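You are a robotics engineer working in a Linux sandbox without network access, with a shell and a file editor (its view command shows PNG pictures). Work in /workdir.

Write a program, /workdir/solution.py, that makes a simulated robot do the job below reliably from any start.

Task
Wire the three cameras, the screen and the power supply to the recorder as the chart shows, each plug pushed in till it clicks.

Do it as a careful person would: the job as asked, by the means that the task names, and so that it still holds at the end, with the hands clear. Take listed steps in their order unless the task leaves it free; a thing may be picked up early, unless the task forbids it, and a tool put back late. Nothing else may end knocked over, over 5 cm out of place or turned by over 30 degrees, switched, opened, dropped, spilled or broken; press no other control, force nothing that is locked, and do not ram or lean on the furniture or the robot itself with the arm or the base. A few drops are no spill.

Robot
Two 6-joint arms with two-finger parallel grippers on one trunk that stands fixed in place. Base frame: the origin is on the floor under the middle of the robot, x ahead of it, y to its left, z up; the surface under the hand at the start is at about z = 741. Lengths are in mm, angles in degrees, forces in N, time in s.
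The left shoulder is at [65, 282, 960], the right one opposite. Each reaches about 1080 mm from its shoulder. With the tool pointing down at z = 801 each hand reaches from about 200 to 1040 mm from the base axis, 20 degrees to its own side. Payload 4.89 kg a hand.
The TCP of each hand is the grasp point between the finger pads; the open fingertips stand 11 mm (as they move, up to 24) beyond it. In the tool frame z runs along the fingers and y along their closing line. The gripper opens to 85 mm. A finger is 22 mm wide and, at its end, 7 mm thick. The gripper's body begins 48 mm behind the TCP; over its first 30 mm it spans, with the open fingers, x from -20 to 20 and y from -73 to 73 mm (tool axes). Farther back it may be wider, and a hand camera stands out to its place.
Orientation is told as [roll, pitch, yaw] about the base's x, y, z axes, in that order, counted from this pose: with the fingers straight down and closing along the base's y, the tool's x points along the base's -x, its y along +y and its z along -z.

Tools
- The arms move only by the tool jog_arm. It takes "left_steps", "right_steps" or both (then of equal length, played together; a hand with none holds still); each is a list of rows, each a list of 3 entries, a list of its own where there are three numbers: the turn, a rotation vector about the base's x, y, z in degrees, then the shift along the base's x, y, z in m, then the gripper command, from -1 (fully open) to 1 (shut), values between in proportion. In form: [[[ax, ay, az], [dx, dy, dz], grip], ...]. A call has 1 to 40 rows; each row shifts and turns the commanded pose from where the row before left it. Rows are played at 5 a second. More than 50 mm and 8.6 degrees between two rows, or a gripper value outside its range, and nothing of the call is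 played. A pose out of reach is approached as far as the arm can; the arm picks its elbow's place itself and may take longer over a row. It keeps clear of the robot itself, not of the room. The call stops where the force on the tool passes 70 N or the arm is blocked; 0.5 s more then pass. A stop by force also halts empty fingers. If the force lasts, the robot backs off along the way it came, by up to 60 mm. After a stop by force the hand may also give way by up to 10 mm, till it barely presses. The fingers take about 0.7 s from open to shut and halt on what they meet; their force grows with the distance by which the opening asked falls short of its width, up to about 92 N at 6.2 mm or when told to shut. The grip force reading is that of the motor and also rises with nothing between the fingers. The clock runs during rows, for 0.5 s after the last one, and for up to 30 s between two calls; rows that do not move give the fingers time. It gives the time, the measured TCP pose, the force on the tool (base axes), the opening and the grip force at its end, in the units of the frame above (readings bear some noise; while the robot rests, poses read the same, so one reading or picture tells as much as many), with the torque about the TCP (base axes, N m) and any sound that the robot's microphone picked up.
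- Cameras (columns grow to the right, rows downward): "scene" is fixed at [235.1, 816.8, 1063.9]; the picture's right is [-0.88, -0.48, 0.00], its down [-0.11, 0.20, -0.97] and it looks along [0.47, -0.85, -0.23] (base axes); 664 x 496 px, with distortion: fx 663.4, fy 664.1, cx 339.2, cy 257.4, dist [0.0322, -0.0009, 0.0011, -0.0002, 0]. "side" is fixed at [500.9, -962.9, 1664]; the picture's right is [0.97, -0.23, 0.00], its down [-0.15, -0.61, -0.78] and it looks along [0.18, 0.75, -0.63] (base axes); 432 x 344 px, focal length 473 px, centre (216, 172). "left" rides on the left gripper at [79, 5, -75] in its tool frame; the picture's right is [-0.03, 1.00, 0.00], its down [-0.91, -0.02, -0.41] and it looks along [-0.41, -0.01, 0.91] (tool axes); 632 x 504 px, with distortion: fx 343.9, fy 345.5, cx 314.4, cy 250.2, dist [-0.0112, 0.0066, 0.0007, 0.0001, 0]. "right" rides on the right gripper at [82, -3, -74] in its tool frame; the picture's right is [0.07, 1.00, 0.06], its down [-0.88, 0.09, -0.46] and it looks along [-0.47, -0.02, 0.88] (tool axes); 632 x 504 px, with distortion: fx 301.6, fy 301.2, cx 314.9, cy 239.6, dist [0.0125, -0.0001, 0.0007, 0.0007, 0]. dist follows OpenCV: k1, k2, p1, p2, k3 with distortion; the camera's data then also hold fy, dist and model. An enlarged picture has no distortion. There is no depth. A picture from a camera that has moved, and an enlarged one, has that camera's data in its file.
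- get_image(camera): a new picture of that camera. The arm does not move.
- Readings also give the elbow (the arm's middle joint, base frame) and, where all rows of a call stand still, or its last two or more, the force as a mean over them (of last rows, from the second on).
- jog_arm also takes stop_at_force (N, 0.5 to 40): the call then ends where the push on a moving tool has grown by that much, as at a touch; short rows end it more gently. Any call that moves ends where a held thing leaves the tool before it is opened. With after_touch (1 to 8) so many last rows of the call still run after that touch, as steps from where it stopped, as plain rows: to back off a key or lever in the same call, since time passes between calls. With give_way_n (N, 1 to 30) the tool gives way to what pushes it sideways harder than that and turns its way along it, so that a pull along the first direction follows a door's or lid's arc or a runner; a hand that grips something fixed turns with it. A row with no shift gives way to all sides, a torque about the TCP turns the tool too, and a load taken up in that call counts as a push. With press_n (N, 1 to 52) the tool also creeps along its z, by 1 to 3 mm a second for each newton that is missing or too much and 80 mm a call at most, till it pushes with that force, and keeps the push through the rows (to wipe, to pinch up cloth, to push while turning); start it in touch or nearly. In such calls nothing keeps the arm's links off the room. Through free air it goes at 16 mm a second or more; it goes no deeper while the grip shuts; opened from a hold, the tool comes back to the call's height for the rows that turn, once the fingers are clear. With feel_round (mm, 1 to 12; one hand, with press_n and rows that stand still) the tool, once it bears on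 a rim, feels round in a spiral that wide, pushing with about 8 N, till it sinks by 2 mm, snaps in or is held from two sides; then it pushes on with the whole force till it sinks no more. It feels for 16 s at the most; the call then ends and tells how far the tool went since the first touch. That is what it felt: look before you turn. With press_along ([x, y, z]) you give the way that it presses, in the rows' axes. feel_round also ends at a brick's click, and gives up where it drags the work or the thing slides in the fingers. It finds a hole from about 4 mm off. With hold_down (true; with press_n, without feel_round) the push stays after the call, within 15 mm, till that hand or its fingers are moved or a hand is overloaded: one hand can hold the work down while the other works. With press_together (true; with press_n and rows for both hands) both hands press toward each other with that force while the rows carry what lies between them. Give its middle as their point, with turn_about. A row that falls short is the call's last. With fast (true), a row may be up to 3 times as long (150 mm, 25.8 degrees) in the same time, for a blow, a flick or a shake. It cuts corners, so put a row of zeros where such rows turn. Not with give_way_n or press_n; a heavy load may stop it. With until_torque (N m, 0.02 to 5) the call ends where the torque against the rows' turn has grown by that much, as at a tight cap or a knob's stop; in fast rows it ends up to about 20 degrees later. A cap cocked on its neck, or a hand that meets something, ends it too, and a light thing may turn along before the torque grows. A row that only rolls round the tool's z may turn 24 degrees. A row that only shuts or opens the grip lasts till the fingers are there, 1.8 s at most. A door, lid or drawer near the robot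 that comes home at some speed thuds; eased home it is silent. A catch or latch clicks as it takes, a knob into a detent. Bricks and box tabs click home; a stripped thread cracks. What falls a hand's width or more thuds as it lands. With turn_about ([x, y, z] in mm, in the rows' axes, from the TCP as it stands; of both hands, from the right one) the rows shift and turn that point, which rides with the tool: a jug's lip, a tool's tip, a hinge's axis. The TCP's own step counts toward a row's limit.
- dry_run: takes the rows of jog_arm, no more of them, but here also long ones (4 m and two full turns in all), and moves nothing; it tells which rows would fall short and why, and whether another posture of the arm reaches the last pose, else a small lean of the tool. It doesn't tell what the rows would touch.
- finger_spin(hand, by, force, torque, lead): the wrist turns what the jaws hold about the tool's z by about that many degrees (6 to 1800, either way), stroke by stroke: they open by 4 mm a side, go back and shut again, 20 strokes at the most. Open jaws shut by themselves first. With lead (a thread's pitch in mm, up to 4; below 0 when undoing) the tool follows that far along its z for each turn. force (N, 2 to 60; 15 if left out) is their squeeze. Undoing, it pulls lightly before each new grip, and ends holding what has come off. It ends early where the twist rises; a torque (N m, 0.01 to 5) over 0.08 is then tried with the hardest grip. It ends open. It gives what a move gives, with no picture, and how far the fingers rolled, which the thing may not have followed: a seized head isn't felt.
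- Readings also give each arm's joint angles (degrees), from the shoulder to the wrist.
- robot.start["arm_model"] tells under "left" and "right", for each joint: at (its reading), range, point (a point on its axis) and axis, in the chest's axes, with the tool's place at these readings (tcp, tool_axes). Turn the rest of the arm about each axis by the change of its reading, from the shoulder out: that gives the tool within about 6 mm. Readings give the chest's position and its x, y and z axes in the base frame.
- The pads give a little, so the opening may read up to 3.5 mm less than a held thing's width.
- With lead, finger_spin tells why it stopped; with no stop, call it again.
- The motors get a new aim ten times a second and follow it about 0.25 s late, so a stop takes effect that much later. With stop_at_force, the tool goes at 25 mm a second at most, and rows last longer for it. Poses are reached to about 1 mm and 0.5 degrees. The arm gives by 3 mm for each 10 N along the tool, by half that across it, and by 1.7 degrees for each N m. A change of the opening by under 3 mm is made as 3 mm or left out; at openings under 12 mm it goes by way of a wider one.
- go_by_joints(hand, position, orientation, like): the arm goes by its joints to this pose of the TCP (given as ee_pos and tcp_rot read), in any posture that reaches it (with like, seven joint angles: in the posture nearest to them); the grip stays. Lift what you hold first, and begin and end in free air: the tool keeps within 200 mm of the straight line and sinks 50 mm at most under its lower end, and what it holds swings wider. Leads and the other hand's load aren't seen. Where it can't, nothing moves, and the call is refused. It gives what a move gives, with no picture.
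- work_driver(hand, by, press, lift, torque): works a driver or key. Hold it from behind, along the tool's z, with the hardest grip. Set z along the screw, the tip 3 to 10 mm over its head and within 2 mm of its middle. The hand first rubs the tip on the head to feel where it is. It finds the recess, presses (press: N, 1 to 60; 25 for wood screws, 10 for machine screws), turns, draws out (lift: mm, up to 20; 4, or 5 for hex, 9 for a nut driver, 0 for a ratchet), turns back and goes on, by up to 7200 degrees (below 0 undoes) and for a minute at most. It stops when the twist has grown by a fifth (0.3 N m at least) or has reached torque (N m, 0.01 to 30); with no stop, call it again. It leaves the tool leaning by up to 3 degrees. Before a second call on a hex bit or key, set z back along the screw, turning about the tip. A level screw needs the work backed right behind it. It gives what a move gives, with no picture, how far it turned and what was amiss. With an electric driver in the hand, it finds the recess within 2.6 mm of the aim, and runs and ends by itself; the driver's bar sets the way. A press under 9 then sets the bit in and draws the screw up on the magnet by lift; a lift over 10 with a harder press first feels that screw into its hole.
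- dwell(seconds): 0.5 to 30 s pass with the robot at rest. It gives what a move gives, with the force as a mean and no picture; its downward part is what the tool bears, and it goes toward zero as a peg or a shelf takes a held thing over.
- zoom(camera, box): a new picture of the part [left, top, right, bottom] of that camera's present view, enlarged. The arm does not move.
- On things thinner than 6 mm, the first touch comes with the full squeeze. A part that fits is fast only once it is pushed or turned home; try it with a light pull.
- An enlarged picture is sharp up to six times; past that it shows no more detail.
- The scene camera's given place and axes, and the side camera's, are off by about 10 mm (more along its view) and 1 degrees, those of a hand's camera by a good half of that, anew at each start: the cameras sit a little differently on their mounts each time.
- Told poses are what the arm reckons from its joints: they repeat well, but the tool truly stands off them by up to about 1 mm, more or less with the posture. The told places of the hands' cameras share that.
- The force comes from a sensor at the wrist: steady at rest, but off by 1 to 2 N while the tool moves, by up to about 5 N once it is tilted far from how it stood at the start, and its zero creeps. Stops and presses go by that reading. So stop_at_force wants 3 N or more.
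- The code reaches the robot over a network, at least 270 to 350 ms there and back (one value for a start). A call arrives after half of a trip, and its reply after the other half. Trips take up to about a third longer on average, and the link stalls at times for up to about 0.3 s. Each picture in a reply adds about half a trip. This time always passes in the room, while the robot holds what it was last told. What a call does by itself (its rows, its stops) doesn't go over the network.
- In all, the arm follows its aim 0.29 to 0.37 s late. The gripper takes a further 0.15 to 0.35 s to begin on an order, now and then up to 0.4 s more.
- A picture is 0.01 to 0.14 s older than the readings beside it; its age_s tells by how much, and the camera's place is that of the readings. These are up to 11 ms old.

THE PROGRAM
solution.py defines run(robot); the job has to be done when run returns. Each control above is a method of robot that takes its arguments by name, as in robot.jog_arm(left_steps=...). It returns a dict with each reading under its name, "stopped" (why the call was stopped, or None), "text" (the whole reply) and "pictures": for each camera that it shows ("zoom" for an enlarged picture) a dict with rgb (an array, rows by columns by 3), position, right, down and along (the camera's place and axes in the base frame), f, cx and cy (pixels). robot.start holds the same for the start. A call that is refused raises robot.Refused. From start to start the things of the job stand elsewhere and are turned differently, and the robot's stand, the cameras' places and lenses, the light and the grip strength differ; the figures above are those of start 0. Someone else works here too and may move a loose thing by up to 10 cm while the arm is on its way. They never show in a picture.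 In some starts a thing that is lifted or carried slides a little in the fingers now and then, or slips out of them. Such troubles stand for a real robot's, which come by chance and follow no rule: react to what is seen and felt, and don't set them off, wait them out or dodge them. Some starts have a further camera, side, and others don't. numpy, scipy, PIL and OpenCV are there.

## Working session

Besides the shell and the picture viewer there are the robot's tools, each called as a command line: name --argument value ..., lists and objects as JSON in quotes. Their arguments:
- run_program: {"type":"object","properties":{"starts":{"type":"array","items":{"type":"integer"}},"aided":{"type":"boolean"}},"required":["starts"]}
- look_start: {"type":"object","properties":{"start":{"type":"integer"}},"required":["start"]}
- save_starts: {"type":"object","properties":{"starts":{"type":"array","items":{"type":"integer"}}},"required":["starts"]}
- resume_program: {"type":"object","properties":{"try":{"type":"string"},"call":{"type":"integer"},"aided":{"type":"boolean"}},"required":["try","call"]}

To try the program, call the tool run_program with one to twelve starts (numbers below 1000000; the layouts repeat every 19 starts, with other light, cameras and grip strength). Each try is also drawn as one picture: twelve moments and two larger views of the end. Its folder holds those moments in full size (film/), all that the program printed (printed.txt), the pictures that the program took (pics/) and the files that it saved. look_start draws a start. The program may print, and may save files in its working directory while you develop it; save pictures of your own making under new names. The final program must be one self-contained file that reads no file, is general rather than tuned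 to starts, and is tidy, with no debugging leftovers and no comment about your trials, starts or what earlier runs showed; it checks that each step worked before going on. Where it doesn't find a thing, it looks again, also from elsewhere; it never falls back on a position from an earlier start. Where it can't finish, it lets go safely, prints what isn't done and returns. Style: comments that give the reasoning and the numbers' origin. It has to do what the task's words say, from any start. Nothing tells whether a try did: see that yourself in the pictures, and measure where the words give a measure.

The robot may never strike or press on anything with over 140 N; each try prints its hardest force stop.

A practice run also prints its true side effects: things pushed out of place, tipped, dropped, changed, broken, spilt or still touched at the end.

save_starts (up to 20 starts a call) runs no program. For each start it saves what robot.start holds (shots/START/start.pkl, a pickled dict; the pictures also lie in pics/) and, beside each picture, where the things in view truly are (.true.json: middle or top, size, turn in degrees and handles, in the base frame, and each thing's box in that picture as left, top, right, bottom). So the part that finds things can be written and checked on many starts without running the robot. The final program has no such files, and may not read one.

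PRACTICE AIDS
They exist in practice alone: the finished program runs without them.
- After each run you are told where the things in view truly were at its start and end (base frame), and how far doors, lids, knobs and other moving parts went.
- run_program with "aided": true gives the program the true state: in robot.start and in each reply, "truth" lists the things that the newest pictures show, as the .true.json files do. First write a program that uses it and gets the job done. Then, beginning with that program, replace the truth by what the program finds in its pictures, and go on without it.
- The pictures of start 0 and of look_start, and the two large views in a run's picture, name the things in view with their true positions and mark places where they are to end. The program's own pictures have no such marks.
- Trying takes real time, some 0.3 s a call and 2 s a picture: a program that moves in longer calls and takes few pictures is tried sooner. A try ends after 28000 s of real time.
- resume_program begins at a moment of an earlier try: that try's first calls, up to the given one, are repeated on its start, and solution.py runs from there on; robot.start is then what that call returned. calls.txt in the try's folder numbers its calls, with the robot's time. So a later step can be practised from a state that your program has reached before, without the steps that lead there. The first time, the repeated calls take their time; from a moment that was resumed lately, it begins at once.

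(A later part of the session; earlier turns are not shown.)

run_program --starts '[2014,3117,4220,5323,6426,7529,8632,9735,10838,11941,13044,14147]'

```text
start 2014: the program ran to its end; ended at 1289 s after 666 calls; force stops 0; side effects: none; picture: runs/022_start2014/film.png
truly, at the start (base frame, mm): red lead middle [600.0, 268.0, 746.0]; red plug middle [595.0, 378.0, 747.0], turned -39.0 degrees; red plug middle [756.0, 348.0, 747.0], turned -69.0 degrees; black lead middle [641.0, 250.0, 744.0]; black plug middle [777.0, 268.0, 747.0], turned -93.0 degrees; black plug middle [752.0, 176.0, 747.0], turned -117.0 degrees; yellow lead middle [634.0, 7.0, 746.0]; yellow plug middle [685.0, 116.0, 749.0], turned -38.0 degrees; yellow plug middle [779.0, 36.0, 748.0], turned -81.0 degrees; blue lead middle [672.0, -7.0, 745.0]; blue plug middle [780.0, -95.0, 748.0], turned -131.0 degrees; blue plug middle [749.0, -91.0, 748.0], turned -128.0 degrees; green lead middle [671.0, -232.0, 744.0]; green plug middle [795.0, -152.0, 748.0], turned -66.0 degrees; green plug middle [801.0, -300.0, 748.0], turned -98.0 degrees
truly, at the end (base frame, mm): red lead middle [669.0, 309.0, 760.0]; red plug middle [774.0, 441.0, 781.0], turned -85.0 degrees; red plug middle [793.0, 187.0, 781.0], turned -86.0 degrees; black lead middle [668.0, 216.0, 756.0]; black plug middle [785.0, 302.0, 781.0], turned -86.0 degrees; black plug middle [797.0, 139.0, 781.0], turned -86.0 degrees; yellow lead middle [692.0, -22.0, 756.0]; yellow plug middle [803.0, 84.0, 781.0], turned -85.0 degrees; yellow plug middle [817.0, -102.0, 781.0], turned -85.0 degrees; blue lead middle [706.0, -132.0, 755.0]; blue plug middle [811.0, -20.0, 781.0], turned -85.0 degrees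; blue plug middle [823.0, -187.0, 781.0], turned -86.0 degrees; green lead middle [709.0, -140.0, 759.0]; green plug middle [808.0, 15.0, 781.0], turned -85.0 degrees; green plug middle [830.0, -271.0, 781.0], turned -86.0 degrees
blue lead: something is in the fingers' way
a carry ended early: out of reach
blue lead: the plug did not go into 4
all ten plugs are seated

start 3117: the program ran to its end; ended at 935 s after 521 calls; force stops 0; side effects: none; picture: runs/022_start3117/film.png
truly, at the start (base frame, mm): red lead middle [691.0, 416.0, 747.0]; red plug middle [828.0, 429.0, 751.0], turned -111.0 degrees; red plug middle [772.0, 281.0, 751.0], turned -145.0 degrees; black lead middle [707.0, 168.0, 748.0]; black plug middle [829.0, 115.0, 751.0], turned -135.0 degrees; black plug middle [784.0, 70.0, 751.0], turned -121.0 degrees; yellow lead middle [636.0, 78.0, 749.0]; yellow plug middle [733.0, -7.0, 752.0], turned -149.0 degrees; yellow plug middle [690.0, -44.0, 752.0], turned -148.0 degrees; blue lead middle [601.0, -238.0, 748.0]; blue plug middle [710.0, -159.0, 752.0], turned -64.0 degrees; blue plug middle [730.0, -215.0, 752.0], turned -69.0 degrees; green lead middle [550.0, -352.0, 748.0]; green plug middle [661.0, -332.0, 752.0], turned -102.0 degrees; green plug middle [690.0, -386.0, 752.0], turned -91.0 degrees
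truly, at the end (base frame, mm): red lead middle [743.0, 218.0, 762.0]; red plug middle [869.0, 332.0, 784.0], turned -95.0 degrees; red plug middle [845.0, 78.0, 784.0], turned -96.0 degrees; black lead middle [731.0, 87.0, 760.0]; black plug middle [855.0, 193.0, 784.0], turned -95.0 degrees; black plug middle [840.0, 30.0, 784.0], turned -95.0 degrees; yellow lead middle [712.0, -84.0, 762.0]; yellow plug middle [836.0, -24.0, 784.0], turned -96.0 degrees; yellow plug middle [818.0, -210.0, 784.0], turned -96.0 degrees; blue lead middle [694.0, -209.0, 759.0]; blue plug middle [826.0, -129.0, 784.0], turned -95.0 degrees; blue plug middle [810.0, -295.0, 784.0], turned -96.0 degrees; green lead middle [705.0, -229.0, 764.0]; green plug middle [830.0, -94.0, 784.0], turned -95.0 degrees; green plug middle [802.0, -380.0, 784.0], turned -96.0 degrees
green lead: something is in the fingers' way
green lead: something is in the fingers' way
all ten plugs are seated

start 4220: the program ran to its end; ended at 921 s after 528 calls; force stops 0; side effects: none; picture: runs/022_start4220/film.png
truly, at the start (base frame, mm): red lead middle [687.0, 263.0, 737.0]; red plug middle [818.0, 215.0, 741.0], turned -127.0 degrees; red plug middle [759.0, 160.0, 741.0], turned -125.0 degrees; black lead middle [670.0, 23.0, 739.0]; black plug middle [749.0, 117.0, 741.0], turned -63.0 degrees; black plug middle [815.0, 44.0, 741.0], turned -76.0 degrees; yellow lead middle [661.0, -95.0, 740.0]; yellow plug middle [790.0, -55.0, 742.0], turned -88.0 degrees; yellow plug middle [788.0, -117.0, 742.0], turned -74.0 degrees; blue lead middle [618.0, -342.0, 738.0]; blue plug middle [686.0, -232.0, 742.0], turned -21.0 degrees; blue plug middle [766.0, -330.0,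 742.0], turned -70.0 degrees; green lead middle [652.0, -448.0, 738.0]; green plug middle [759.0, -413.0, 742.0], turned -112.0 degrees; green plug middle [796.0, -507.0, 742.0], turned -101.0 degrees
truly, at the end (base frame, mm): red lead middle [759.0, 174.0, 752.0]; red plug middle [877.0, 297.0, 774.0], turned -92.0 degrees; red plug middle [869.0, 41.0, 774.0], turned -91.0 degrees; black lead middle [758.0, 42.0, 753.0]; black plug middle [873.0, 156.0, 774.0], turned -91.0 degrees; black plug middle [868.0, -7.0, 774.0], turned -91.0 degrees; yellow lead middle [744.0, -134.0, 753.0]; yellow plug middle [868.0, -61.0, 774.0], turned -91.0 degrees; yellow plug middle [862.0, -248.0, 774.0], turned -92.0 degrees; blue lead middle [739.0, -250.0, 750.0]; blue plug middle [865.0, -166.0, 774.0], turned -91.0 degrees; blue plug middle [860.0, -333.0, 774.0], turned -91.0 degrees; green lead middle [750.0, -275.0, 756.0]; green plug middle [866.0, -131.0, 775.0], turned -91.0 degrees; green plug middle [857.0, -418.0, 774.0], turned -93.0 degrees
all ten plugs are seated

start 5323: the program ran to its end; ended at 868 s after 500 calls; force stops 0; side effects: none; picture: runs/022_start5323/film.png
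truly, at the start (base frame, mm): red lead middle [620.0, 224.0, 749.0]; red plug middle [698.0, 294.0, 752.0], turned -78.0 degrees; red plug middle [766.0, 259.0, 752.0], turned -75.0 degrees; black lead middle [663.0, 50.0, 749.0]; black plug middle [791.0, 9.0, 752.0], turned -136.0 degrees; black plug middle [756.0, -12.0, 752.0], turned -118.0 degrees; yellow lead middle [694.0, -91.0, 749.0]; yellow plug middle [794.0, -71.0, 753.0], turned -93.0 degrees; yellow plug middle [846.0, -103.0, 753.0], turned -96.0 degrees; blue lead middle [690.0, -334.0, 749.0]; blue plug middle [792.0, -288.0, 753.0], turned -96.0 degrees; blue plug middle [838.0, -353.0, 753.0], turned -81.0 degrees; green lead middle [616.0, -423.0, 750.0]; green plug middle [723.0, -345.0, 753.0], turned -101.0 degrees; green plug middle [762.0, -490.0, 753.0], turned -90.0 degrees
truly, at the end (base frame, mm): red lead middle [766.0, 152.0, 764.0]; red plug middle [883.0, 281.0, 786.0], turned -91.0 degrees; red plug middle [877.0, 26.0, 786.0], turned -91.0 degrees; black lead middle [757.0, 44.0, 763.0]; black plug middle [880.0, 141.0, 786.0], turned -91.0 degrees; black plug middle [876.0, -22.0, 786.0], turned -91.0 degrees; yellow lead middle [751.0, -170.0, 763.0]; yellow plug middle [877.0, -77.0, 786.0], turned -91.0 degrees; yellow plug middle [873.0, -264.0, 786.0], turned -91.0 degrees; blue lead middle [749.0, -276.0, 761.0]; blue plug middle [875.0, -182.0, 786.0], turned -91.0 degrees; blue plug middle [871.0, -349.0, 786.0], turned -91.0 degrees; green lead middle [761.0, -293.0, 767.0]; green plug middle [876.0, -147.0, 786.0], turned -91.0 degrees; green plug middle [869.0, -433.0, 786.0], turned -92.0 degrees
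all ten plugs are seated

start 6426: the program ran to its end; ended at 1017 s after 553 calls; force stops 0; side effects: none; picture: runs/022_start6426/film.png
truly, at the start (base frame, mm): red lead middle [632.0, 381.0, 751.0]; red plug middle [757.0, 453.0, 755.0], turned -84.0 degrees; red plug middle [763.0, 325.0, 755.0], turned -89.0 degrees; black lead middle [605.0, 202.0, 753.0]; black plug middle [694.0, 241.0, 755.0], turned -93.0 degrees; black plug middle [763.0, 183.0, 755.0], turned -98.0 degrees; yellow lead middle [604.0, 136.0, 752.0]; yellow plug middle [743.0, 131.0, 756.0], turned -116.0 degrees; yellow plug middle [704.0, 65.0, 756.0], turned -78.0 degrees; blue lead middle [535.0, -134.0, 751.0]; blue plug middle [658.0, -78.0, 756.0], turned -71.0 degrees; blue plug middle [649.0, -104.0, 756.0], turned -58.0 degrees; green lead middle [666.0, -324.0, 752.0]; green plug middle [785.0, -231.0, 756.0], turned -45.0 degrees; green plug middle [760.0, -288.0, 756.0], turned -53.0 degrees
truly, at the end (base frame, mm): red lead middle [665.0, 367.0, 767.0]; red plug middle [776.0, 493.0, 789.0], turned -88.0 degrees; red plug middle [782.0, 238.0, 789.0], turned -89.0 degrees; black lead middle [658.0, 267.0, 766.0]; black plug middle [779.0, 353.0, 788.0], turned -88.0 degrees; black plug middle [783.0, 190.0, 789.0], turned -89.0 degrees; yellow lead middle [666.0, 53.0, 766.0]; yellow plug middle [787.0, 135.0, 789.0], turned -89.0 degrees; yellow plug middle [791.0, -52.0, 789.0], turned -89.0 degrees; blue lead middle [667.0, -57.0, 764.0]; blue plug middle [789.0, 30.0, 789.0], turned -89.0 degrees; blue plug middle [793.0, -137.0, 789.0], turned -89.0 degrees; green lead middle [680.0, -83.0, 769.0]; green plug middle [788.0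, 65.0, 788.0], turned -89.0 degrees; green plug middle [795.0, -222.0, 788.0], turned -89.0 degrees
all ten plugs are seated

start 7529: the program ran to its end; ended at 959 s after 543 calls; force stops 0; side effects: none; picture: runs/022_start7529/film.png
truly, at the start (base frame, mm): red lead middle [527.0, 258.0, 748.0]; red plug middle [570.0, 377.0, 752.0], turned -41.0 degrees; red plug middle [686.0, 288.0, 752.0], turned -72.0 degrees; black lead middle [593.0, 138.0, 748.0]; black plug middle [670.0, 164.0, 752.0], turned -115.0 degrees; black plug middle [731.0, 181.0, 752.0], turned -46.0 degrees; yellow lead middle [592.0, 11.0, 748.0]; yellow plug middle [747.0, 58.0, 753.0], turned -75.0 degrees; yellow plug middle [675.0, 25.0, 753.0], turned -66.0 degrees; blue lead middle [647.0, -73.0, 750.0]; blue plug middle [770.0, -98.0, 753.0], turned -117.0 degrees; blue plug middle [753.0, -162.0, 753.0], turned -123.0 degrees; green lead middle [481.0, -232.0, 743.0]; green plug middle [619.0, -229.0, 753.0], turned -125.0 degrees; green plug middle [582.0, -277.0, 753.0], turned -63.0 degrees
truly, at the end (base frame, mm): red lead middle [636.0, 312.0, 762.0]; red plug middle [737.0, 453.0, 785.0], turned -85.0 degrees; red plug middle [761.0, 199.0, 785.0], turned -85.0 degrees; black lead middle [634.0, 225.0, 763.0]; black plug middle [750.0, 313.0, 785.0], turned -85.0 degrees; black plug middle [766.0, 151.0, 785.0], turned -85.0 degrees; yellow lead middle [659.0, -9.0, 763.0]; yellow plug middle [773.0, 96.0, 785.0], turned -84.0 degrees; yellow plug middle [791.0, -90.0, 786.0], turned -85.0 degrees; blue lead middle [667.0, -105.0, 761.0]; blue plug middle [782.0, -8.0, 785.0], turned -84.0 degrees; blue plug middle [799.0,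 -174.0, 785.0], turned -85.0 degrees; green lead middle [682.0, -130.0, 767.0]; green plug middle [780.0, 27.0, 785.0], turned -84.0 degrees; green plug middle [807.0, -259.0, 785.0], turned -84.0 degrees
black lead: the plug is not where it was seen
all ten plugs are seated

start 8632: the program ran to its end; ended at 889 s after 519 calls; force stops 0; side effects: none; picture: runs/022_start8632/film.png
truly, at the start (base frame, mm): red lead middle [510.0, 342.0, 738.0]; red plug middle [631.0, 395.0, 742.0], turned -81.0 degrees; red plug middle [639.0, 274.0, 742.0], turned -118.0 degrees; black lead middle [626.0, 230.0, 739.0]; black plug middle [765.0, 181.0, 742.0], turned -121.0 degrees; black plug middle [678.0, 121.0, 742.0], turned -150.0 degrees; yellow lead middle [612.0, 60.0, 740.0]; yellow plug middle [741.0, 63.0, 743.0], turned -101.0 degrees; yellow plug middle [734.0, 40.0, 743.0], turned -88.0 degrees; blue lead middle [608.0, -61.0, 739.0]; blue plug middle [728.0, 12.0, 743.0], turned -81.0 degrees; blue plug middle [742.0, -154.0, 743.0], turned -116.0 degrees; green lead middle [577.0, -300.0, 739.0]; green plug middle [711.0, -227.0, 743.0], turned -77.0 degrees; green plug middle [690.0, -319.0, 743.0], turned -57.0 degrees
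truly, at the end (base frame, mm): red lead middle [681.0, 289.0, 754.0]; red plug middle [799.0, 412.0, 776.0], turned -91.0 degrees; red plug middle [792.0, 157.0, 776.0], turned -92.0 degrees; black lead middle [670.0, 197.0, 752.0]; black plug middle [795.0, 272.0, 776.0], turned -92.0 degrees; black plug middle [790.0, 109.0, 776.0], turned -92.0 degrees; yellow lead middle [664.0, -32.0, 754.0]; yellow plug middle [791.0, 54.0, 776.0], turned -91.0 degrees; yellow plug middle [785.0, -132.0, 776.0], turned -92.0 degrees; blue lead middle [660.0, -134.0, 751.0]; blue plug middle [788.0, -51.0, 776.0], turned -90.0 degrees; blue plug middle [783.0, -217.0, 776.0], turned -92.0 degrees; green lead middle [673.0, -155.0, 757.0]; green plug middle [789.0, -16.0, 776.0], turned -91.0 degrees; green plug middle [781.0, -302.0, 776.0], turned -92.0 degrees
all ten plugs are seated

start 9735: the program ran to its end; ended at 913 s after 515 calls; force stops 0; side effects: none; picture: runs/022_start9735/film.png
truly, at the start (base frame, mm): red lead middle [516.0, 258.0, 743.0]; red plug middle [572.0, 380.0, 745.0], turned -33.0 degrees; red plug middle [640.0, 307.0, 745.0], turned -35.0 degrees; black lead middle [583.0, 163.0, 742.0]; black plug middle [705.0, 207.0, 745.0], turned -93.0 degrees; black plug middle [710.0, 124.0, 745.0], turned -62.0 degrees; yellow lead middle [589.0, 26.0, 741.0]; yellow plug middle [682.0, 69.0, 746.0], turned -89.0 degrees; yellow plug middle [745.0, 30.0, 746.0], turned -81.0 degrees; blue lead middle [626.0, -164.0, 741.0]; blue plug middle [695.0, -55.0, 746.0], turned -38.0 degrees; blue plug middle [753.0, -110.0, 746.0], turned -41.0 degrees; green lead middle [680.0, -358.0, 741.0]; green plug middle [752.0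, -264.0, 746.0], turned -79.0 degrees; green plug middle [838.0, -345.0, 746.0], turned -75.0 degrees
truly, at the end (base frame, mm): red lead middle [635.0, 297.0, 757.0]; red plug middle [732.0, 426.0, 778.0], turned -83.0 degrees; red plug middle [761.0, 173.0, 778.0], turned -84.0 degrees; black lead middle [634.0, 210.0, 754.0]; black plug middle [748.0, 287.0, 778.0], turned -83.0 degrees; black plug middle [766.0, 125.0, 778.0], turned -84.0 degrees; yellow lead middle [661.0, -30.0, 756.0]; yellow plug middle [774.0, 71.0, 778.0], turned -83.0 degrees; yellow plug middle [795.0, -115.0, 778.0], turned -84.0 degrees; blue lead middle [671.0, -126.0, 754.0]; blue plug middle [786.0, -33.0, 778.0], turned -84.0 degrees; blue plug middle [804.0, -199.0, 778.0], turned -84.0 degrees; green lead middle [687.0, -155.0, 759.0]; green plug middle [782.0, 1.0, 778.0], turned -83.0 degrees; green plug middle [814.0, -284.0, 778.0], turned -84.0 degrees
all ten plugs are seated

start 10838: the program ran to its end; ended at 862 s after 497 calls; force stops 0; side effects: none; picture: runs/022_start10838/film.png
truly, at the start (base frame, mm): red lead middle [539.0, 222.0, 741.0]; red plug middle [649.0, 345.0, 745.0], turned -38.0 degrees; red plug middle [642.0, 221.0, 745.0], turned -54.0 degrees; black lead middle [638.0, 213.0, 741.0]; black plug middle [718.0, 258.0, 745.0], turned -120.0 degrees; black plug middle [765.0, 218.0, 745.0], turned -61.0 degrees; yellow lead middle [653.0, -2.0, 741.0]; yellow plug middle [766.0, 67.0, 746.0], turned -77.0 degrees; yellow plug middle [794.0, -27.0, 746.0], turned -94.0 degrees; blue lead middle [703.0, -218.0, 742.0]; blue plug middle [786.0, -116.0, 746.0], turned -53.0 degrees; blue plug middle [823.0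, -163.0, 746.0], turned -53.0 degrees; green lead middle [655.0, -301.0, 741.0]; green plug middle [777.0, -251.0, 746.0], turned -81.0 degrees; green plug middle [786.0, -310.0, 746.0], turned -81.0 degrees
truly, at the end (base frame, mm): red lead middle [693.0, 261.0, 757.0]; red plug middle [791.0, 400.0, 778.0], turned -82.0 degrees; red plug middle [822.0, 147.0, 779.0], turned -83.0 degrees; black lead middle [699.0, 167.0, 755.0]; black plug middle [808.0, 261.0, 778.0], turned -83.0 degrees; black plug middle [828.0, 99.0, 778.0], turned -83.0 degrees; yellow lead middle [725.0, -59.0, 755.0]; yellow plug middle [836.0, 45.0, 778.0], turned -83.0 degrees; yellow plug middle [859.0, -141.0, 778.0], turned -83.0 degrees; blue lead middle [735.0, -153.0, 755.0]; blue plug middle [849.0, -60.0, 778.0], turned -83.0 degrees; blue plug middle [870.0, -225.0, 778.0], turned -83.0 degrees; green lead middle [753.0, -184.0, 757.0]; green plug middle [845.0, -25.0, 778.0], turned -83.0 degrees; green plug middle [880.0, -310.0, 778.0], turned -83.0 degrees
all ten plugs are seated

start 11941: the program ran to its end; ended at 872 s after 497 calls; force stops 0; side effects: none; picture: runs/022_start11941/film.png
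truly, at the start (base frame, mm): red lead middle [699.0, 249.0, 752.0]; red plug middle [833.0, 284.0, 755.0], turned -86.0 degrees; red plug middle [782.0, 304.0, 754.0], turned -46.0 degrees; black lead middle [700.0, 75.0, 750.0]; black plug middle [786.0, 105.0, 754.0], turned -105.0 degrees; black plug middle [848.0, 91.0, 754.0], turned -61.0 degrees; yellow lead middle [673.0, -58.0, 752.0]; yellow plug middle [811.0, -6.0, 755.0], turned -79.0 degrees; yellow plug middle [779.0, -37.0, 755.0], turned -57.0 degrees; blue lead middle [650.0, -172.0, 750.0]; blue plug middle [779.0, -139.0, 755.0], turned -78.0 degrees; blue plug middle [773.0, -163.0, 755.0], turned -76.0 degrees; green lead middle [683.0, -290.0, 751.0]; green plug middle [820.0, -330.0, 755.0], turned -123.0 degrees; green plug middle [764.0, -385.0, 755.0], turned -119.0 degrees
truly, at the end (base frame, mm): red lead middle [761.0, 259.0, 766.0]; red plug middle [883.0, 378.0, 788.0], turned -93.0 degrees; red plug middle [867.0, 124.0, 788.0], turned -94.0 degrees; black lead middle [748.0, 175.0, 765.0]; black plug middle [874.0, 238.0, 787.0], turned -94.0 degrees; black plug middle [864.0, 75.0, 788.0], turned -94.0 degrees; yellow lead middle [732.0, -67.0, 767.0]; yellow plug middle [862.0, 20.0, 788.0], turned -93.0 degrees; yellow plug middle [851.0, -166.0, 787.0], turned -94.0 degrees; blue lead middle [726.0, -159.0, 764.0]; blue plug middle [856.0, -84.0, 788.0], turned -93.0 degrees; blue plug middle [845.0, -251.0, 787.0], turned -94.0 degrees; green lead middle [737.0, -183.0, 770.0]; green plug middle [858.0, -49.0, 788.0], turned -93.0 degrees; green plug middle [840.0, -335.0, 787.0], turned -94.0 degrees
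all ten plugs are seated

start 13044: the program ran to its end; ended at 952 s after 526 calls; force stops 0; side effects: none; picture: runs/022_start13044/film.png
truly, at the start (base frame, mm): red lead middle [688.0, 218.0, 747.0]; red plug middle [833.0, 214.0, 750.0], turned -97.0 degrees; red plug middle [777.0, 126.0, 750.0], turned -116.0 degrees; black lead middle [582.0, 146.0, 747.0]; black plug middle [732.0, 94.0, 750.0], turned -102.0 degrees; black plug middle [639.0, 64.0, 750.0], turned -120.0 degrees; yellow lead middle [628.0, 2.0, 747.0]; yellow plug middle [776.0, -8.0, 751.0], turned -104.0 degrees; yellow plug middle [729.0, -32.0, 751.0], turned -89.0 degrees; blue lead middle [616.0, -255.0, 747.0]; blue plug middle [747.0, -251.0, 751.0], turned -101.0 degrees; blue plug middle [735.0, -310.0, 751.0], turned -101.0 degrees; green lead middle [521.0, -314.0, 748.0]; green plug middle [646.0, -340.0, 752.0], turned -126.0 degrees; green plug middle [610.0, -429.0, 751.0], turned -127.0 degrees
truly, at the end (base frame, mm): red lead middle [713.0, 186.0, 760.0]; red plug middle [840.0, 295.0, 784.0], turned -97.0 degrees; red plug middle [810.0, 42.0, 784.0], turned -97.0 degrees; black lead middle [692.0, 90.0, 761.0]; black plug middle [823.0, 156.0, 784.0], turned -97.0 degrees; black plug middle [805.0, -6.0, 784.0], turned -97.0 degrees; yellow lead middle [666.0, -143.0, 762.0]; yellow plug middle [800.0, -61.0, 784.0], turned -96.0 degrees; yellow plug middle [779.0, -246.0, 784.0], turned -97.0 degrees; blue lead middle [655.0, -235.0, 760.0]; blue plug middle [788.0, -165.0, 784.0], turned -97.0 degrees; blue plug middle [769.0, -331.0, 784.0], turned -97.0 degrees; green lead middle [665.0, -263.0, 766.0]; green plug middle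 [792.0, -130.0, 784.0], turned -97.0 degrees; green plug middle [759.0, -415.0, 784.0], turned -97.0 degrees
all ten plugs are seated

start 14147: the program ran to its end; ended at 971 s after 529 calls; force stops 0; side effects: none; picture: runs/022_start14147/film.png
truly, at the start (base frame, mm): red lead middle [582.0, 499.0, 749.0]; red plug middle [688.0, 427.0, 753.0], turned -154.0 degrees; red plug middle [640.0, 393.0, 753.0], turned -126.0 degrees; black lead middle [615.0, 246.0, 749.0]; black plug middle [726.0, 186.0, 753.0], turned -165.0 degrees; black plug middle [669.0, 121.0, 753.0], turned -150.0 degrees; yellow lead middle [549.0, 17.0, 749.0]; yellow plug middle [689.0, 48.0, 754.0], turned -83.0 degrees; yellow plug middle [656.0, -75.0, 754.0], turned -119.0 degrees; blue lead middle [459.0, -123.0, 749.0]; blue plug middle [557.0, -86.0, 754.0], turned -96.0 degrees; blue plug middle [601.0, -108.0, 754.0], turned -67.0 degrees; green lead middle [493.0, -272.0, 749.0]; green plug middle [635.0, -258.0, 754.0], turned -105.0 degrees; green plug middle [603.0, -342.0, 754.0], turned -102.0 degrees
truly, at the end (base frame, mm): red lead middle [639.0, 280.0, 765.0]; red plug middle [763.0, 405.0, 787.0], turned -95.0 degrees; red plug middle [742.0, 151.0, 786.0], turned -95.0 degrees; black lead middle [622.0, 176.0, 763.0]; black plug middle [751.0, 266.0, 786.0], turned -95.0 degrees; black plug middle [738.0, 103.0, 786.0], turned -95.0 degrees; yellow lead middle [604.0, -31.0, 764.0]; yellow plug middle [735.0, 48.0, 786.0], turned -95.0 degrees; yellow plug middle [719.0, -138.0, 786.0], turned -95.0 degrees; blue lead middle [596.0, -127.0, 762.0]; blue plug middle [726.0, -56.0, 786.0], turned -95.0 degrees; blue plug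 middle [712.0, -223.0, 786.0], turned -95.0 degrees; green lead middle [606.0, -159.0, 768.0]; green plug middle [729.0, -21.0, 787.0], turned -95.0 degrees; green plug middle [705.0, -308.0, 786.0], turned -95.0 degrees
a carry ended early: stopped in row 3 (right hand): the held thing left the tool; the commanded pose is now the measured one
all ten plugs are seated
```

```bash
cd /workdir && md5sum solution.py v/final_candidate.py && wc -l solution.py && ls runs | tail -15 && ls runs/022_start2014
```

```text
7e9ca8633a4e3f8e6a3146b63a21f973  solution.py
7e9ca8633a4e3f8e6a3146b63a21f973  v/final_candidate.py
1474 solution.py
021_start121
021_start122
021_start123
022_start10838
022_start11941
022_start13044
022_start14147
022_start2014
022_start3117
022_start4220
022_start5323
022_start6426
022_start7529
022_start8632
022_start9735
calls.txt
film
film.png
pics
printed.txt
solution.py
```

View /workdir/runs/022_start2014/film.png

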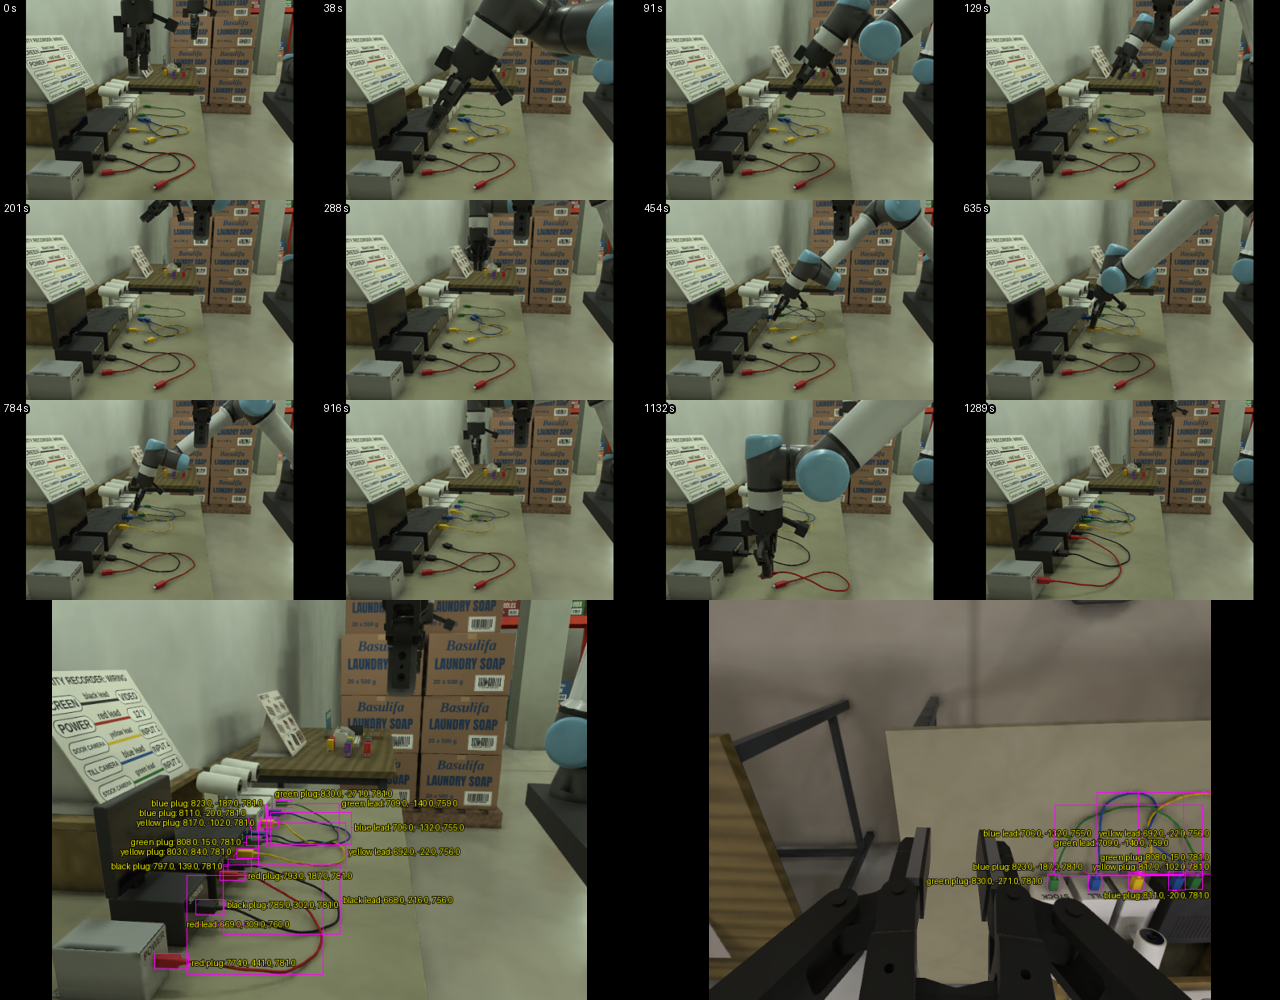

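```bash
cd /workdir && sed -n 1,420p solution.py
```

```text
"""Wire three cameras, a screen and a power supply to a recorder, as its chart shows.

1. Find the row of devices, its sockets and their labels, and read the chart.
2. Calibrate both hand cameras on the sockets, which also places the sockets.
3. Plug by plug: survey the table, take a plug (first drawing it clear by its cord if
   the fingers have no room), measure how it sits in the fingers, push it in till it clicks.
4. Look at every socket once more and redo what is not seated.

Lengths are in mm, angles in degrees, forces in N, all in the base frame unless said otherwise.
"""
import re
from dataclasses import dataclass, replace
from functools import lru_cache
from itertools import product

import cv2
import numpy as np
from PIL import Image, ImageDraw, ImageFont
from scipy import ndimage
from scipy.optimize import least_squares
from scipy.spatial.transform import Rotation

UP = np.array([0.0, 0.0, 1.0])
TABLE_HEIGHT = 741.0  # from the robot's description; it only aims the first look
SOCKET_HEIGHT = 40.0  # of a socket's middle over the foot of its device


@dataclass(frozen=True)
class Kind:
    """A type of connector, with its sizes as measured in calibrated close-ups."""
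    body: tuple    # length, width, height of the part that is held
    nose: tuple    # length, width, height of the part that goes in
    mouth: tuple   # width, height of the socket inside its frame
    round: bool
    labels: tuple  # the sockets that take it


NETWORK = Kind((30.0, 17.0, 15.0), (13.0, 12.0, 8.2), (13.0, 9.1), False,
               ("1", "2", "3", "4", "DOOR", "TILL", "STOCK"))
VIDEO = Kind((30.0, 21.0, 13.0), (9.0, 14.0, 4.6), (15.1, 5.7), False, ("SCREEN", "VIDEO"))
BARREL = Kind((30.0, 13.0, 13.0), (10.0, 5.5, 5.5), (6.4, 6.4), True, ("POWER", "12 V"))
KINDS = (NETWORK, VIDEO, BARREL)  # in the task's order: cameras, screen, and the power last
KIND_OF_SOCKET = {label: kind for kind in KINDS for label in kind.labels}


class Trouble(Exception):
    """A step did not work; the text tells which."""


# ---------------------------------------------------------------- geometry

def turned(roll=0.0, pitch=0.0, yaw=0.0):
    return Rotation.from_euler("xyz", [roll, pitch, yaw], degrees=True).as_matrix()


def tool_axes(roll=0.0, pitch=0.0, yaw=0.0):
    """The tool's axes (columns) for an orientation as the robot tells it."""
    return turned(roll, pitch, yaw) @ np.diag([-1.0, 1.0, -1.0])


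def ahead(heading):
    return turned(yaw=heading)[:, 0]


def leftward(heading):
    return turned(yaw=heading)[:, 1]


def heading_of(vector):
    return float(np.degrees(np.arctan2(vector[1], vector[0])))


def wrapped(angle):
    return (angle + 180.0) % 360.0 - 180.0


def plane_grid(middle, across, down, width, height, scale):
    """The points of a picture laid on a plane, with scale pixels to the mm."""
    columns, rows = ((np.arange(n) - (n - 1) / 2) / scale
                     for n in (int(width * scale), int(height * scale)))
    return middle + columns[None, :, None] * across + rows[:, None, None] * down


def lookup(image, pixels):
    """Values of a one-channel image at (column, row) places, interpolated."""
    return ndimage.map_coordinates(image, [pixels[..., 1], pixels[..., 0]], order=1, mode="nearest")


# ---------------------------------------------------------------- cameras and arms

class View:
    """A hand camera's picture, with the error of the camera's mount taken out."""

    def __init__(self, picture, mount_error):
        self.picture = picture
        self.rgb = picture["rgb"]
        told = np.array([picture["right"], picture["down"], picture["along"]])
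        self.eye = picture["position"] + mount_error[:3] @ told
        self.axes = Rotation.from_rotvec(mount_error[3:], degrees=True).as_matrix().T @ told

    def project(self, points):
        p = self.picture
        local = (np.asarray(points) - self.eye) @ self.axes.T
        depth = np.maximum(local[..., 2], 1.0)
        x, y = local[..., 0] / depth, local[..., 1] / depth
        if "dist" in p:
            k1, k2, p1, p2, k3 = p["dist"]
            r2 = np.minimum(x * x + y * y, 2.5)  # the polynomial holds only inside the picture
            radial = 1 + r2 * (k1 + r2 * (k2 + r2 * k3))
            x, y = (x * radial + 2 * p1 * x * y + p2 * (r2 + 2 * x * x),
                    y * radial + 2 * p2 * x * y + p1 * (r2 + 2 * y * y))
        return np.stack([p["cx"] + p["f"] * x, p["cy"] + p.get("fy", p["f"]) * y], axis=-1)

    def shows(self, points, margin=0):
        pixels = self.project(points)
        size = np.array(self.rgb.shape[1::-1])
        return np.all((pixels >= margin) & (pixels <= size - 1 - margin), axis=-1)

    def sample(self, grid):
        """The picture redrawn on a grid of points."""
        return cv2.remap(self.rgb, self.project(grid).astype(np.float32), None,
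                         cv2.INTER_LINEAR, borderMode=cv2.BORDER_REPLICATE).astype(np.float32)


class Hand:
    """One arm with its gripper and camera."""

    def __init__(self, rig, name):
        self.rig, self.name = rig, name
        self.side = 1 if name == "left" else -1
        self.opening = 85.0
        # Rows count from the commanded pose, which differs from the measured one under load.
        self.aim = self.pose()
        self.lens = rig.reply["pictures"].get(name) or rig.robot.get_image(camera=name)["pictures"][name]
        position, axes = self.aim
        self.mount_place = (self.lens["position"] - position) @ axes
        self.mount_axes = np.array([self.lens[k] for k in ("right", "down", "along")]) @ axes
        self.mount_error = np.zeros(6)  # shift and turn, in the camera's axes

    def read(self, what):
        return np.array(self.rig.reply[f"{self.name}_{what}"], dtype=float)

    def pose(self):
        return self.read("ee_pos"), tool_axes(*self.read("tcp_rot"))

    def load(self):
        return np.array([self.read("wrist_force"), self.read("ft_torque")])

    def is_empty(self):
        """Whether shut fingers have lost their plug, the thinnest of which is 13 mm."""
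        return self.read("grip_width") < 10

    def move(self, *poses, **options):
        return self.rig.move({self: poses}, **options)

    def shift(self, by, **options):
        return self.move((self.aim[0] + by, self.aim[1]), **options)

    def reaches(self, *poses):
        """Whether the arm can go through these poses from where it is."""
        rows = [row + [0.0] for row in self.rig.rows(self, poses, step=400.0, turn_step=60.0)]
        text = self.rig.robot.dry_run(**{f"{self.name}_steps": rows})["text"]
        return "fall short" not in text

    def grip(self, opening):
        self.opening = opening
        if not self.move():  # a cord that skips between the pads ends the call early
            self.move()

    def camera(self):
        """The camera's geometry at the present pose, without taking a picture."""
        position, axes = self.pose()
        right, down, along = self.mount_axes @ axes.T
        return View({**self.lens, "position": position + axes @ self.mount_place,
                     "right": right, "down": down, "along": along}, self.mount_error)

    def past_fingers(self, points):
        """Which sight lines pass the fingertips (x to 11, z to 24 in the tool) with room to spare."""
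        position, axes = self.pose()
        eye = (self.camera().eye - position) @ axes
        rays = (points - position) @ axes - eye
        return rays[..., 0] * (24 - eye[2]) > (13 - eye[0]) * rays[..., 2]

    def look(self, points=None):
        """A new picture; with points, enlarged to the box round them. None if that is out of view."""
        if points is None:
            reply = self.rig.robot.get_image(camera=self.name)
            return View(reply["pictures"][self.name], self.mount_error)
        pixels = self.camera().project(points).reshape(-1, 2)
        size = np.array(self.lens["rgb"].shape[1::-1])
        low, high = np.clip(pixels.min(axis=0), 0, size), np.clip(pixels.max(axis=0), 0, size)
        if min(high - low) < 12:
            return None
        box = [int(v) for v in (*np.floor(low), *np.ceil(high))]
        return View(self.rig.robot.zoom(camera=self.name, box=box)["pictures"]["zoom"], self.mount_error)

    def viewpoint(self, target, distance, axes, slant=18.0):
        """The pose from which the target lies slant degrees off the tool's z, toward the fingers.

        The picture spans about -8 to 56 degrees and the fingertips begin at 35.
        """
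        ray = axes @ [-np.sin(np.radians(slant)), 0.0, np.cos(np.radians(slant))]
        return target - distance * ray - axes @ self.mount_place, axes

    def rest(self):
        """High up before its own shoulder joint, out of the other arm's way."""
        return np.array([500.0, 500.0 * self.side, 1130.0]), tool_axes()


class Rig:
    """The robot: turns poses into rows and keeps the newest readings."""

    MOST_ROWS = 40

    def __init__(self, robot):
        self.robot, self.reply = robot, robot.start
        self.clicks = self.pops = 0  # plugs that the microphone has heard go home, and come out
        self.left, self.right = self.hands = Hand(self, "left"), Hand(self, "right")

    def other(self, hand):
        return self.right if hand is self.left else self.left

    def rows(self, hand, poses, step, turn_step=8.0):
        """Straight lines through the poses. The robot plays rows of up to 50 mm and 8.6 degrees."""
        rows = []
        position, axes = hand.aim
        for new_position, new_axes in poses:
            shift = new_position - position
            turn = Rotation.from_matrix(new_axes @ axes.T).as_rotvec(degrees=True)
            count = int(max(np.linalg.norm(shift) / step, np.linalg.norm(turn) / turn_step)) + 1
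            rows += [[(turn / count).tolist(), (shift / count / 1000).tolist()]] * count
            position, axes = new_position, new_axes
        return rows

    def move(self, paths, step=45.0, **options):
        """Take each hand through its poses, step mm a row at most. False if it was stopped."""
        rows = {hand: self.rows(hand, poses, step) for hand, poses in paths.items()}
        count = max(map(len, rows.values())) + 1  # a still row lets the arm and its picture settle
        for hand, own in rows.items():
            own += [[[0.0] * 3, [0.0] * 3]] * (count - len(own))
            rows[hand] = [row + [float(1 - 2 * hand.opening / 85)] for row in own]
        for first in range(0, count, self.MOST_ROWS):
            steps = {f"{hand.name}_steps": own[first:first + self.MOST_ROWS] for hand, own in rows.items()}
            self.reply = self.robot.jog_arm(**steps, **options)
            heard = " ".join(re.findall(r"^heard:.*", self.reply["text"], re.MULTILINE))
            self.clicks += "snap" in heard or "click" in heard
            self.pops += "pop" in heard
            if self.reply["stopped"]:
                for hand in paths:  # a stop puts the commanded pose where the tool got to
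                    hand.aim = hand.pose()
                return False
        for hand, poses in paths.items():
            if poses:
                hand.aim = poses[-1]
        return True

    def travel(self, paths, **options):
        """A move through free air. False unless every hand arrived."""
        arrived = self.move(paths, **options)
        for hand in paths:
            shift, turn = (np.linalg.norm(met - asked) for met, asked in zip(hand.pose(), hand.aim))
            if shift > 5 or turn > 0.1:  # 4 degrees; poses in reach are met to 1 mm and half a degree
                hand.aim, arrived = hand.pose(), False
        return arrived

    def bring(self, hand, pose):
        """One hand goes to a pose in free air while the other makes room."""
        other = self.other(hand)
        paths = {hand: [pose], other: [other.rest()]}
        return self.travel(paths) or (self.travel({other: [other.rest()]}) and self.travel(paths))


# ---------------------------------------------------------------- reading words

def ink_columns(ink):
    """A word cropped to its ink and scaled to one height, as a list of softened columns."""
    rows, columns = np.nonzero(ink)
    word = ink[rows.min():rows.max() + 1, columns.min():columns.max() + 1].astype(np.float32)
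    width = max(round(24 * word.shape[1] / word.shape[0]), 2)
    return cv2.GaussianBlur(cv2.resize(word, (width, 24), interpolation=cv2.INTER_AREA), (0, 0), 1.0).T


@lru_cache(maxsize=None)
def printed(word):
    """The word in bold sans-serif capitals, like those of the labels."""
    sheet = Image.new("L", (1000, 130))
    pen, font = ImageDraw.Draw(sheet), ImageFont.load_default(90)
    pen.text((15, 100), word, fill=255, font=font, anchor="ls", stroke_width=2)
    if "1" in word:  # the labels' 1 stands on a foot, which this font's lacks
        left = 15 + font.getlength(word[:word.index("1")])
        pen.rectangle([left + 8, 92, left + 50, 101], fill=255)
    return ink_columns(np.array(sheet) > 127)


def mismatch(seen, model):
    """Mean squared difference of two words after the best stretching, as fonts differ in widths."""
    costs = ((seen[:, None] - model[None]) ** 2).mean(axis=2)
    stretch = 0.02  # small against the 0.3 of two unlike columns
    total = np.concatenate([[0.0], np.full(len(model), np.inf)])
    for cost in costs:
        entered = np.minimum(total[:-1] + 2 * cost, total[1:] + cost + stretch)
        run = np.cumsum(cost + stretch)
        total = np.concatenate([[np.inf], np.minimum.accumulate(entered - run) + run])
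    return total[-1] / (len(seen) + len(model))


def read_word(ink, words):
    """Which of the words the ink shows; None if it is like none of them."""
    if not ink.any():
        return None
    seen = ink_columns(ink)
    cost, word = min((mismatch(seen, printed(word)), word) for word in words)
    return word if cost < 0.06 else None  # about twice what the difference of the fonts costs


def read_label(view, row, socket, words):
    """The label of a socket: letters 8 to 12 mm tall, up to 56 wide, centred 21 mm above it."""
    scale = 6
    grid = row.front_grid(socket + 21 * UP, 66, 19, scale)
    grey = cv2.GaussianBlur(view.sample(grid).min(axis=2), (0, 0), 1.0)
    middle = grey.shape[1] // 2
    core = grey[3 * scale:-3 * scale, middle - 15 * scale:middle + 15 * scale]
    ground = np.median(grey[-2 * scale:, middle - 20 * scale:middle + 20 * scale])
    contrast = max(np.percentile(core, [2, 98]) - ground, key=abs)
    if abs(contrast) < 0.15 * ground:
        return None
    count, parts, stats, _ = cv2.connectedComponentsWithStats(((grey - ground) / contrast > 0.5).astype(np.uint8))
    letters = [k for k in range(1, count) if 6 * scale < stats[k, 3] < 15 * scale]
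    # Grow the word from the middle: a space is 5 mm wide, the next label over 12 mm away.
    reach, word = 0, []
    for k in sorted(letters, key=lambda k: abs(stats[k, 0] + stats[k, 2] / 2 - middle)):
        offset = abs(stats[k, 0] + stats[k, 2] / 2 - middle)
        if offset - stats[k, 2] / 2 < reach + 8 * scale:
            reach = max(reach, offset + stats[k, 2] / 2)
            word.append(k)
    return read_word(np.isin(parts, word), words)


# ---------------------------------------------------------------- the row of devices

@dataclass
class Row:
    """The line on the table along which the devices' fronts stand."""
    foot: np.ndarray  # a point of it, near the middle of the row
    heading: float    # the way that the plugs go in
    sockets: dict = None  # {label: middle of its mouth}

    def before(self, points):
        """How far points lie in front of the devices."""
        return (self.foot - points) @ ahead(self.heading)

    def along(self, points):
        return (points - self.foot) @ leftward(self.heading)

    def point(self, along, before=0.0, height=0.0):
        return self.foot + along * leftward(self.heading) - before * ahead(self.heading) + height * UP

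    def front_grid(self, middle, width, height, scale):
        return plane_grid(middle, -leftward(self.heading), -UP, width, height, scale)

    def over_table(self, points):
        """The strip in which leads can lie: the table ends 335 mm before the row and 640 to each side."""
        before = self.before(points)
        return (before > -50) & (before < 345) & (np.abs(self.along(points)) < 640)

    def in_device(self, points):
        """Whether points lie within 3 mm of a device.

        The cases are 72 mm tall and reach 36 to each side of a socket (the screen's foot 50);
        the cameras' heads and the screen rise to 220, from 25 mm behind the fronts on.
        """
        along, before, height = self.along(points), self.before(points), points[..., 2] - self.foot[2]
        beside = np.min([np.abs(along - self.along(place)) - (50 if label == "SCREEN" else 36)
                         for label, place in self.sockets.items()], axis=0)
        return np.where(height < 75, (beside < 3) & (before < 3), (beside < 60) & (before < -22) & (height < 223))


def foot_lines(view, grid, seen, scale):
    """(length, Row) of straight edges where bright table ends at a deep dark block."""
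    grey = cv2.medianBlur(view.sample(grid).mean(axis=2).astype(np.uint8), 5).astype(np.float32) + 5
    # The grid's rows run away from the robot. The recorder and the screen's foot are at
    # most half as bright as the table, and unlike a black plug they stay dark for 80 mm.
    gap, depth = int(6 * scale), int(80 * scale)
    behind = np.median([np.roll(np.where(seen, grey, 255), -k, axis=0) for k in range(gap, depth)], axis=0)
    front = np.roll(np.where(seen, grey, 0), gap, axis=0)
    fall = -np.gradient(grey, axis=0)
    edge = np.maximum(behind, np.roll(grey, -gap, axis=0)) < 0.7 * front
    edge &= fall == ndimage.maximum_filter1d(fall, 4 * gap, axis=0)
    edge[:gap] = edge[-depth:] = False
    points, lines = grid[edge], []
    while len(points) > 100 * scale and len(lines) < 3:
        best = []
        for heading in np.arange(-35.0, 35.0, 0.5):
            reach = points @ ahead(heading)
            near = np.abs(reach[:, None] - reach[None, :]) < 3
            best = max(best, near[near.sum(axis=1).argmax()], key=np.sum)
        if best.sum() < 100 * scale:
            break
        slope = np.polyfit(points[best, 1], points[best, 0], 1)[0]
        lines.append((best.sum() / scale, Row(points[best].mean(axis=0), heading_of([1.0, -slope]))))
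        points = points[~best]
    return lines


def row_guesses(rig):
    """Likely rows as seen from above, the best first, from one viewpoint after another."""
    scale = 0.5
    grid = plane_grid(np.array([830.0, 0.0, TABLE_HEIGHT]), leftward(0), ahead(0), 1400, 700, scale)
    for x, y, z in ((580, 170, 1130), (680, 260, 1180), (540, 220, 1200)):
        rig.travel({hand: [(np.array([x, y * hand.side, z], float), tool_axes(pitch=-24))] for hand in rig.hands})
        lines = []
        for hand in rig.hands:
            view = hand.look()
            lines += foot_lines(view, grid, view.shows(grid) & hand.past_fingers(grid), scale)
        # The table's far edge can look the same, so a line loses weight the farther back it lies.
        for _, row in sorted(lines, key=lambda line: line[1].foot[0] - line[0])[:2]:
            yield row


def mouth_outline(kind):
```

```bash
cd /workdir && python3 -c "
for s in (15250,16353,17456,18559,19662,20765,21868,31001,42019,53037): print(s, s%19)
" && ls runs | sed 's/.*start//' | sort -n | uniq | tr '\n' ' '
```

```text
15250 12
16353 13
17456 14
18559 15
19662 16
20765 17
21868 18
31001 12
42019 10
53037 8
0 1 2 3 4 5 6 7 8 9 10 11 12 14 15 16 17 18 40 41 42 44 49 50 51 53 55 56 57 100 101 102 103 104 105 106 107 108 109 110 111 112 113 114 115 116 117 118 119 120 121 122 123 2014 3117 4220 5323 6426 7529 8632 9735 10838 11941 13044 14147 
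```

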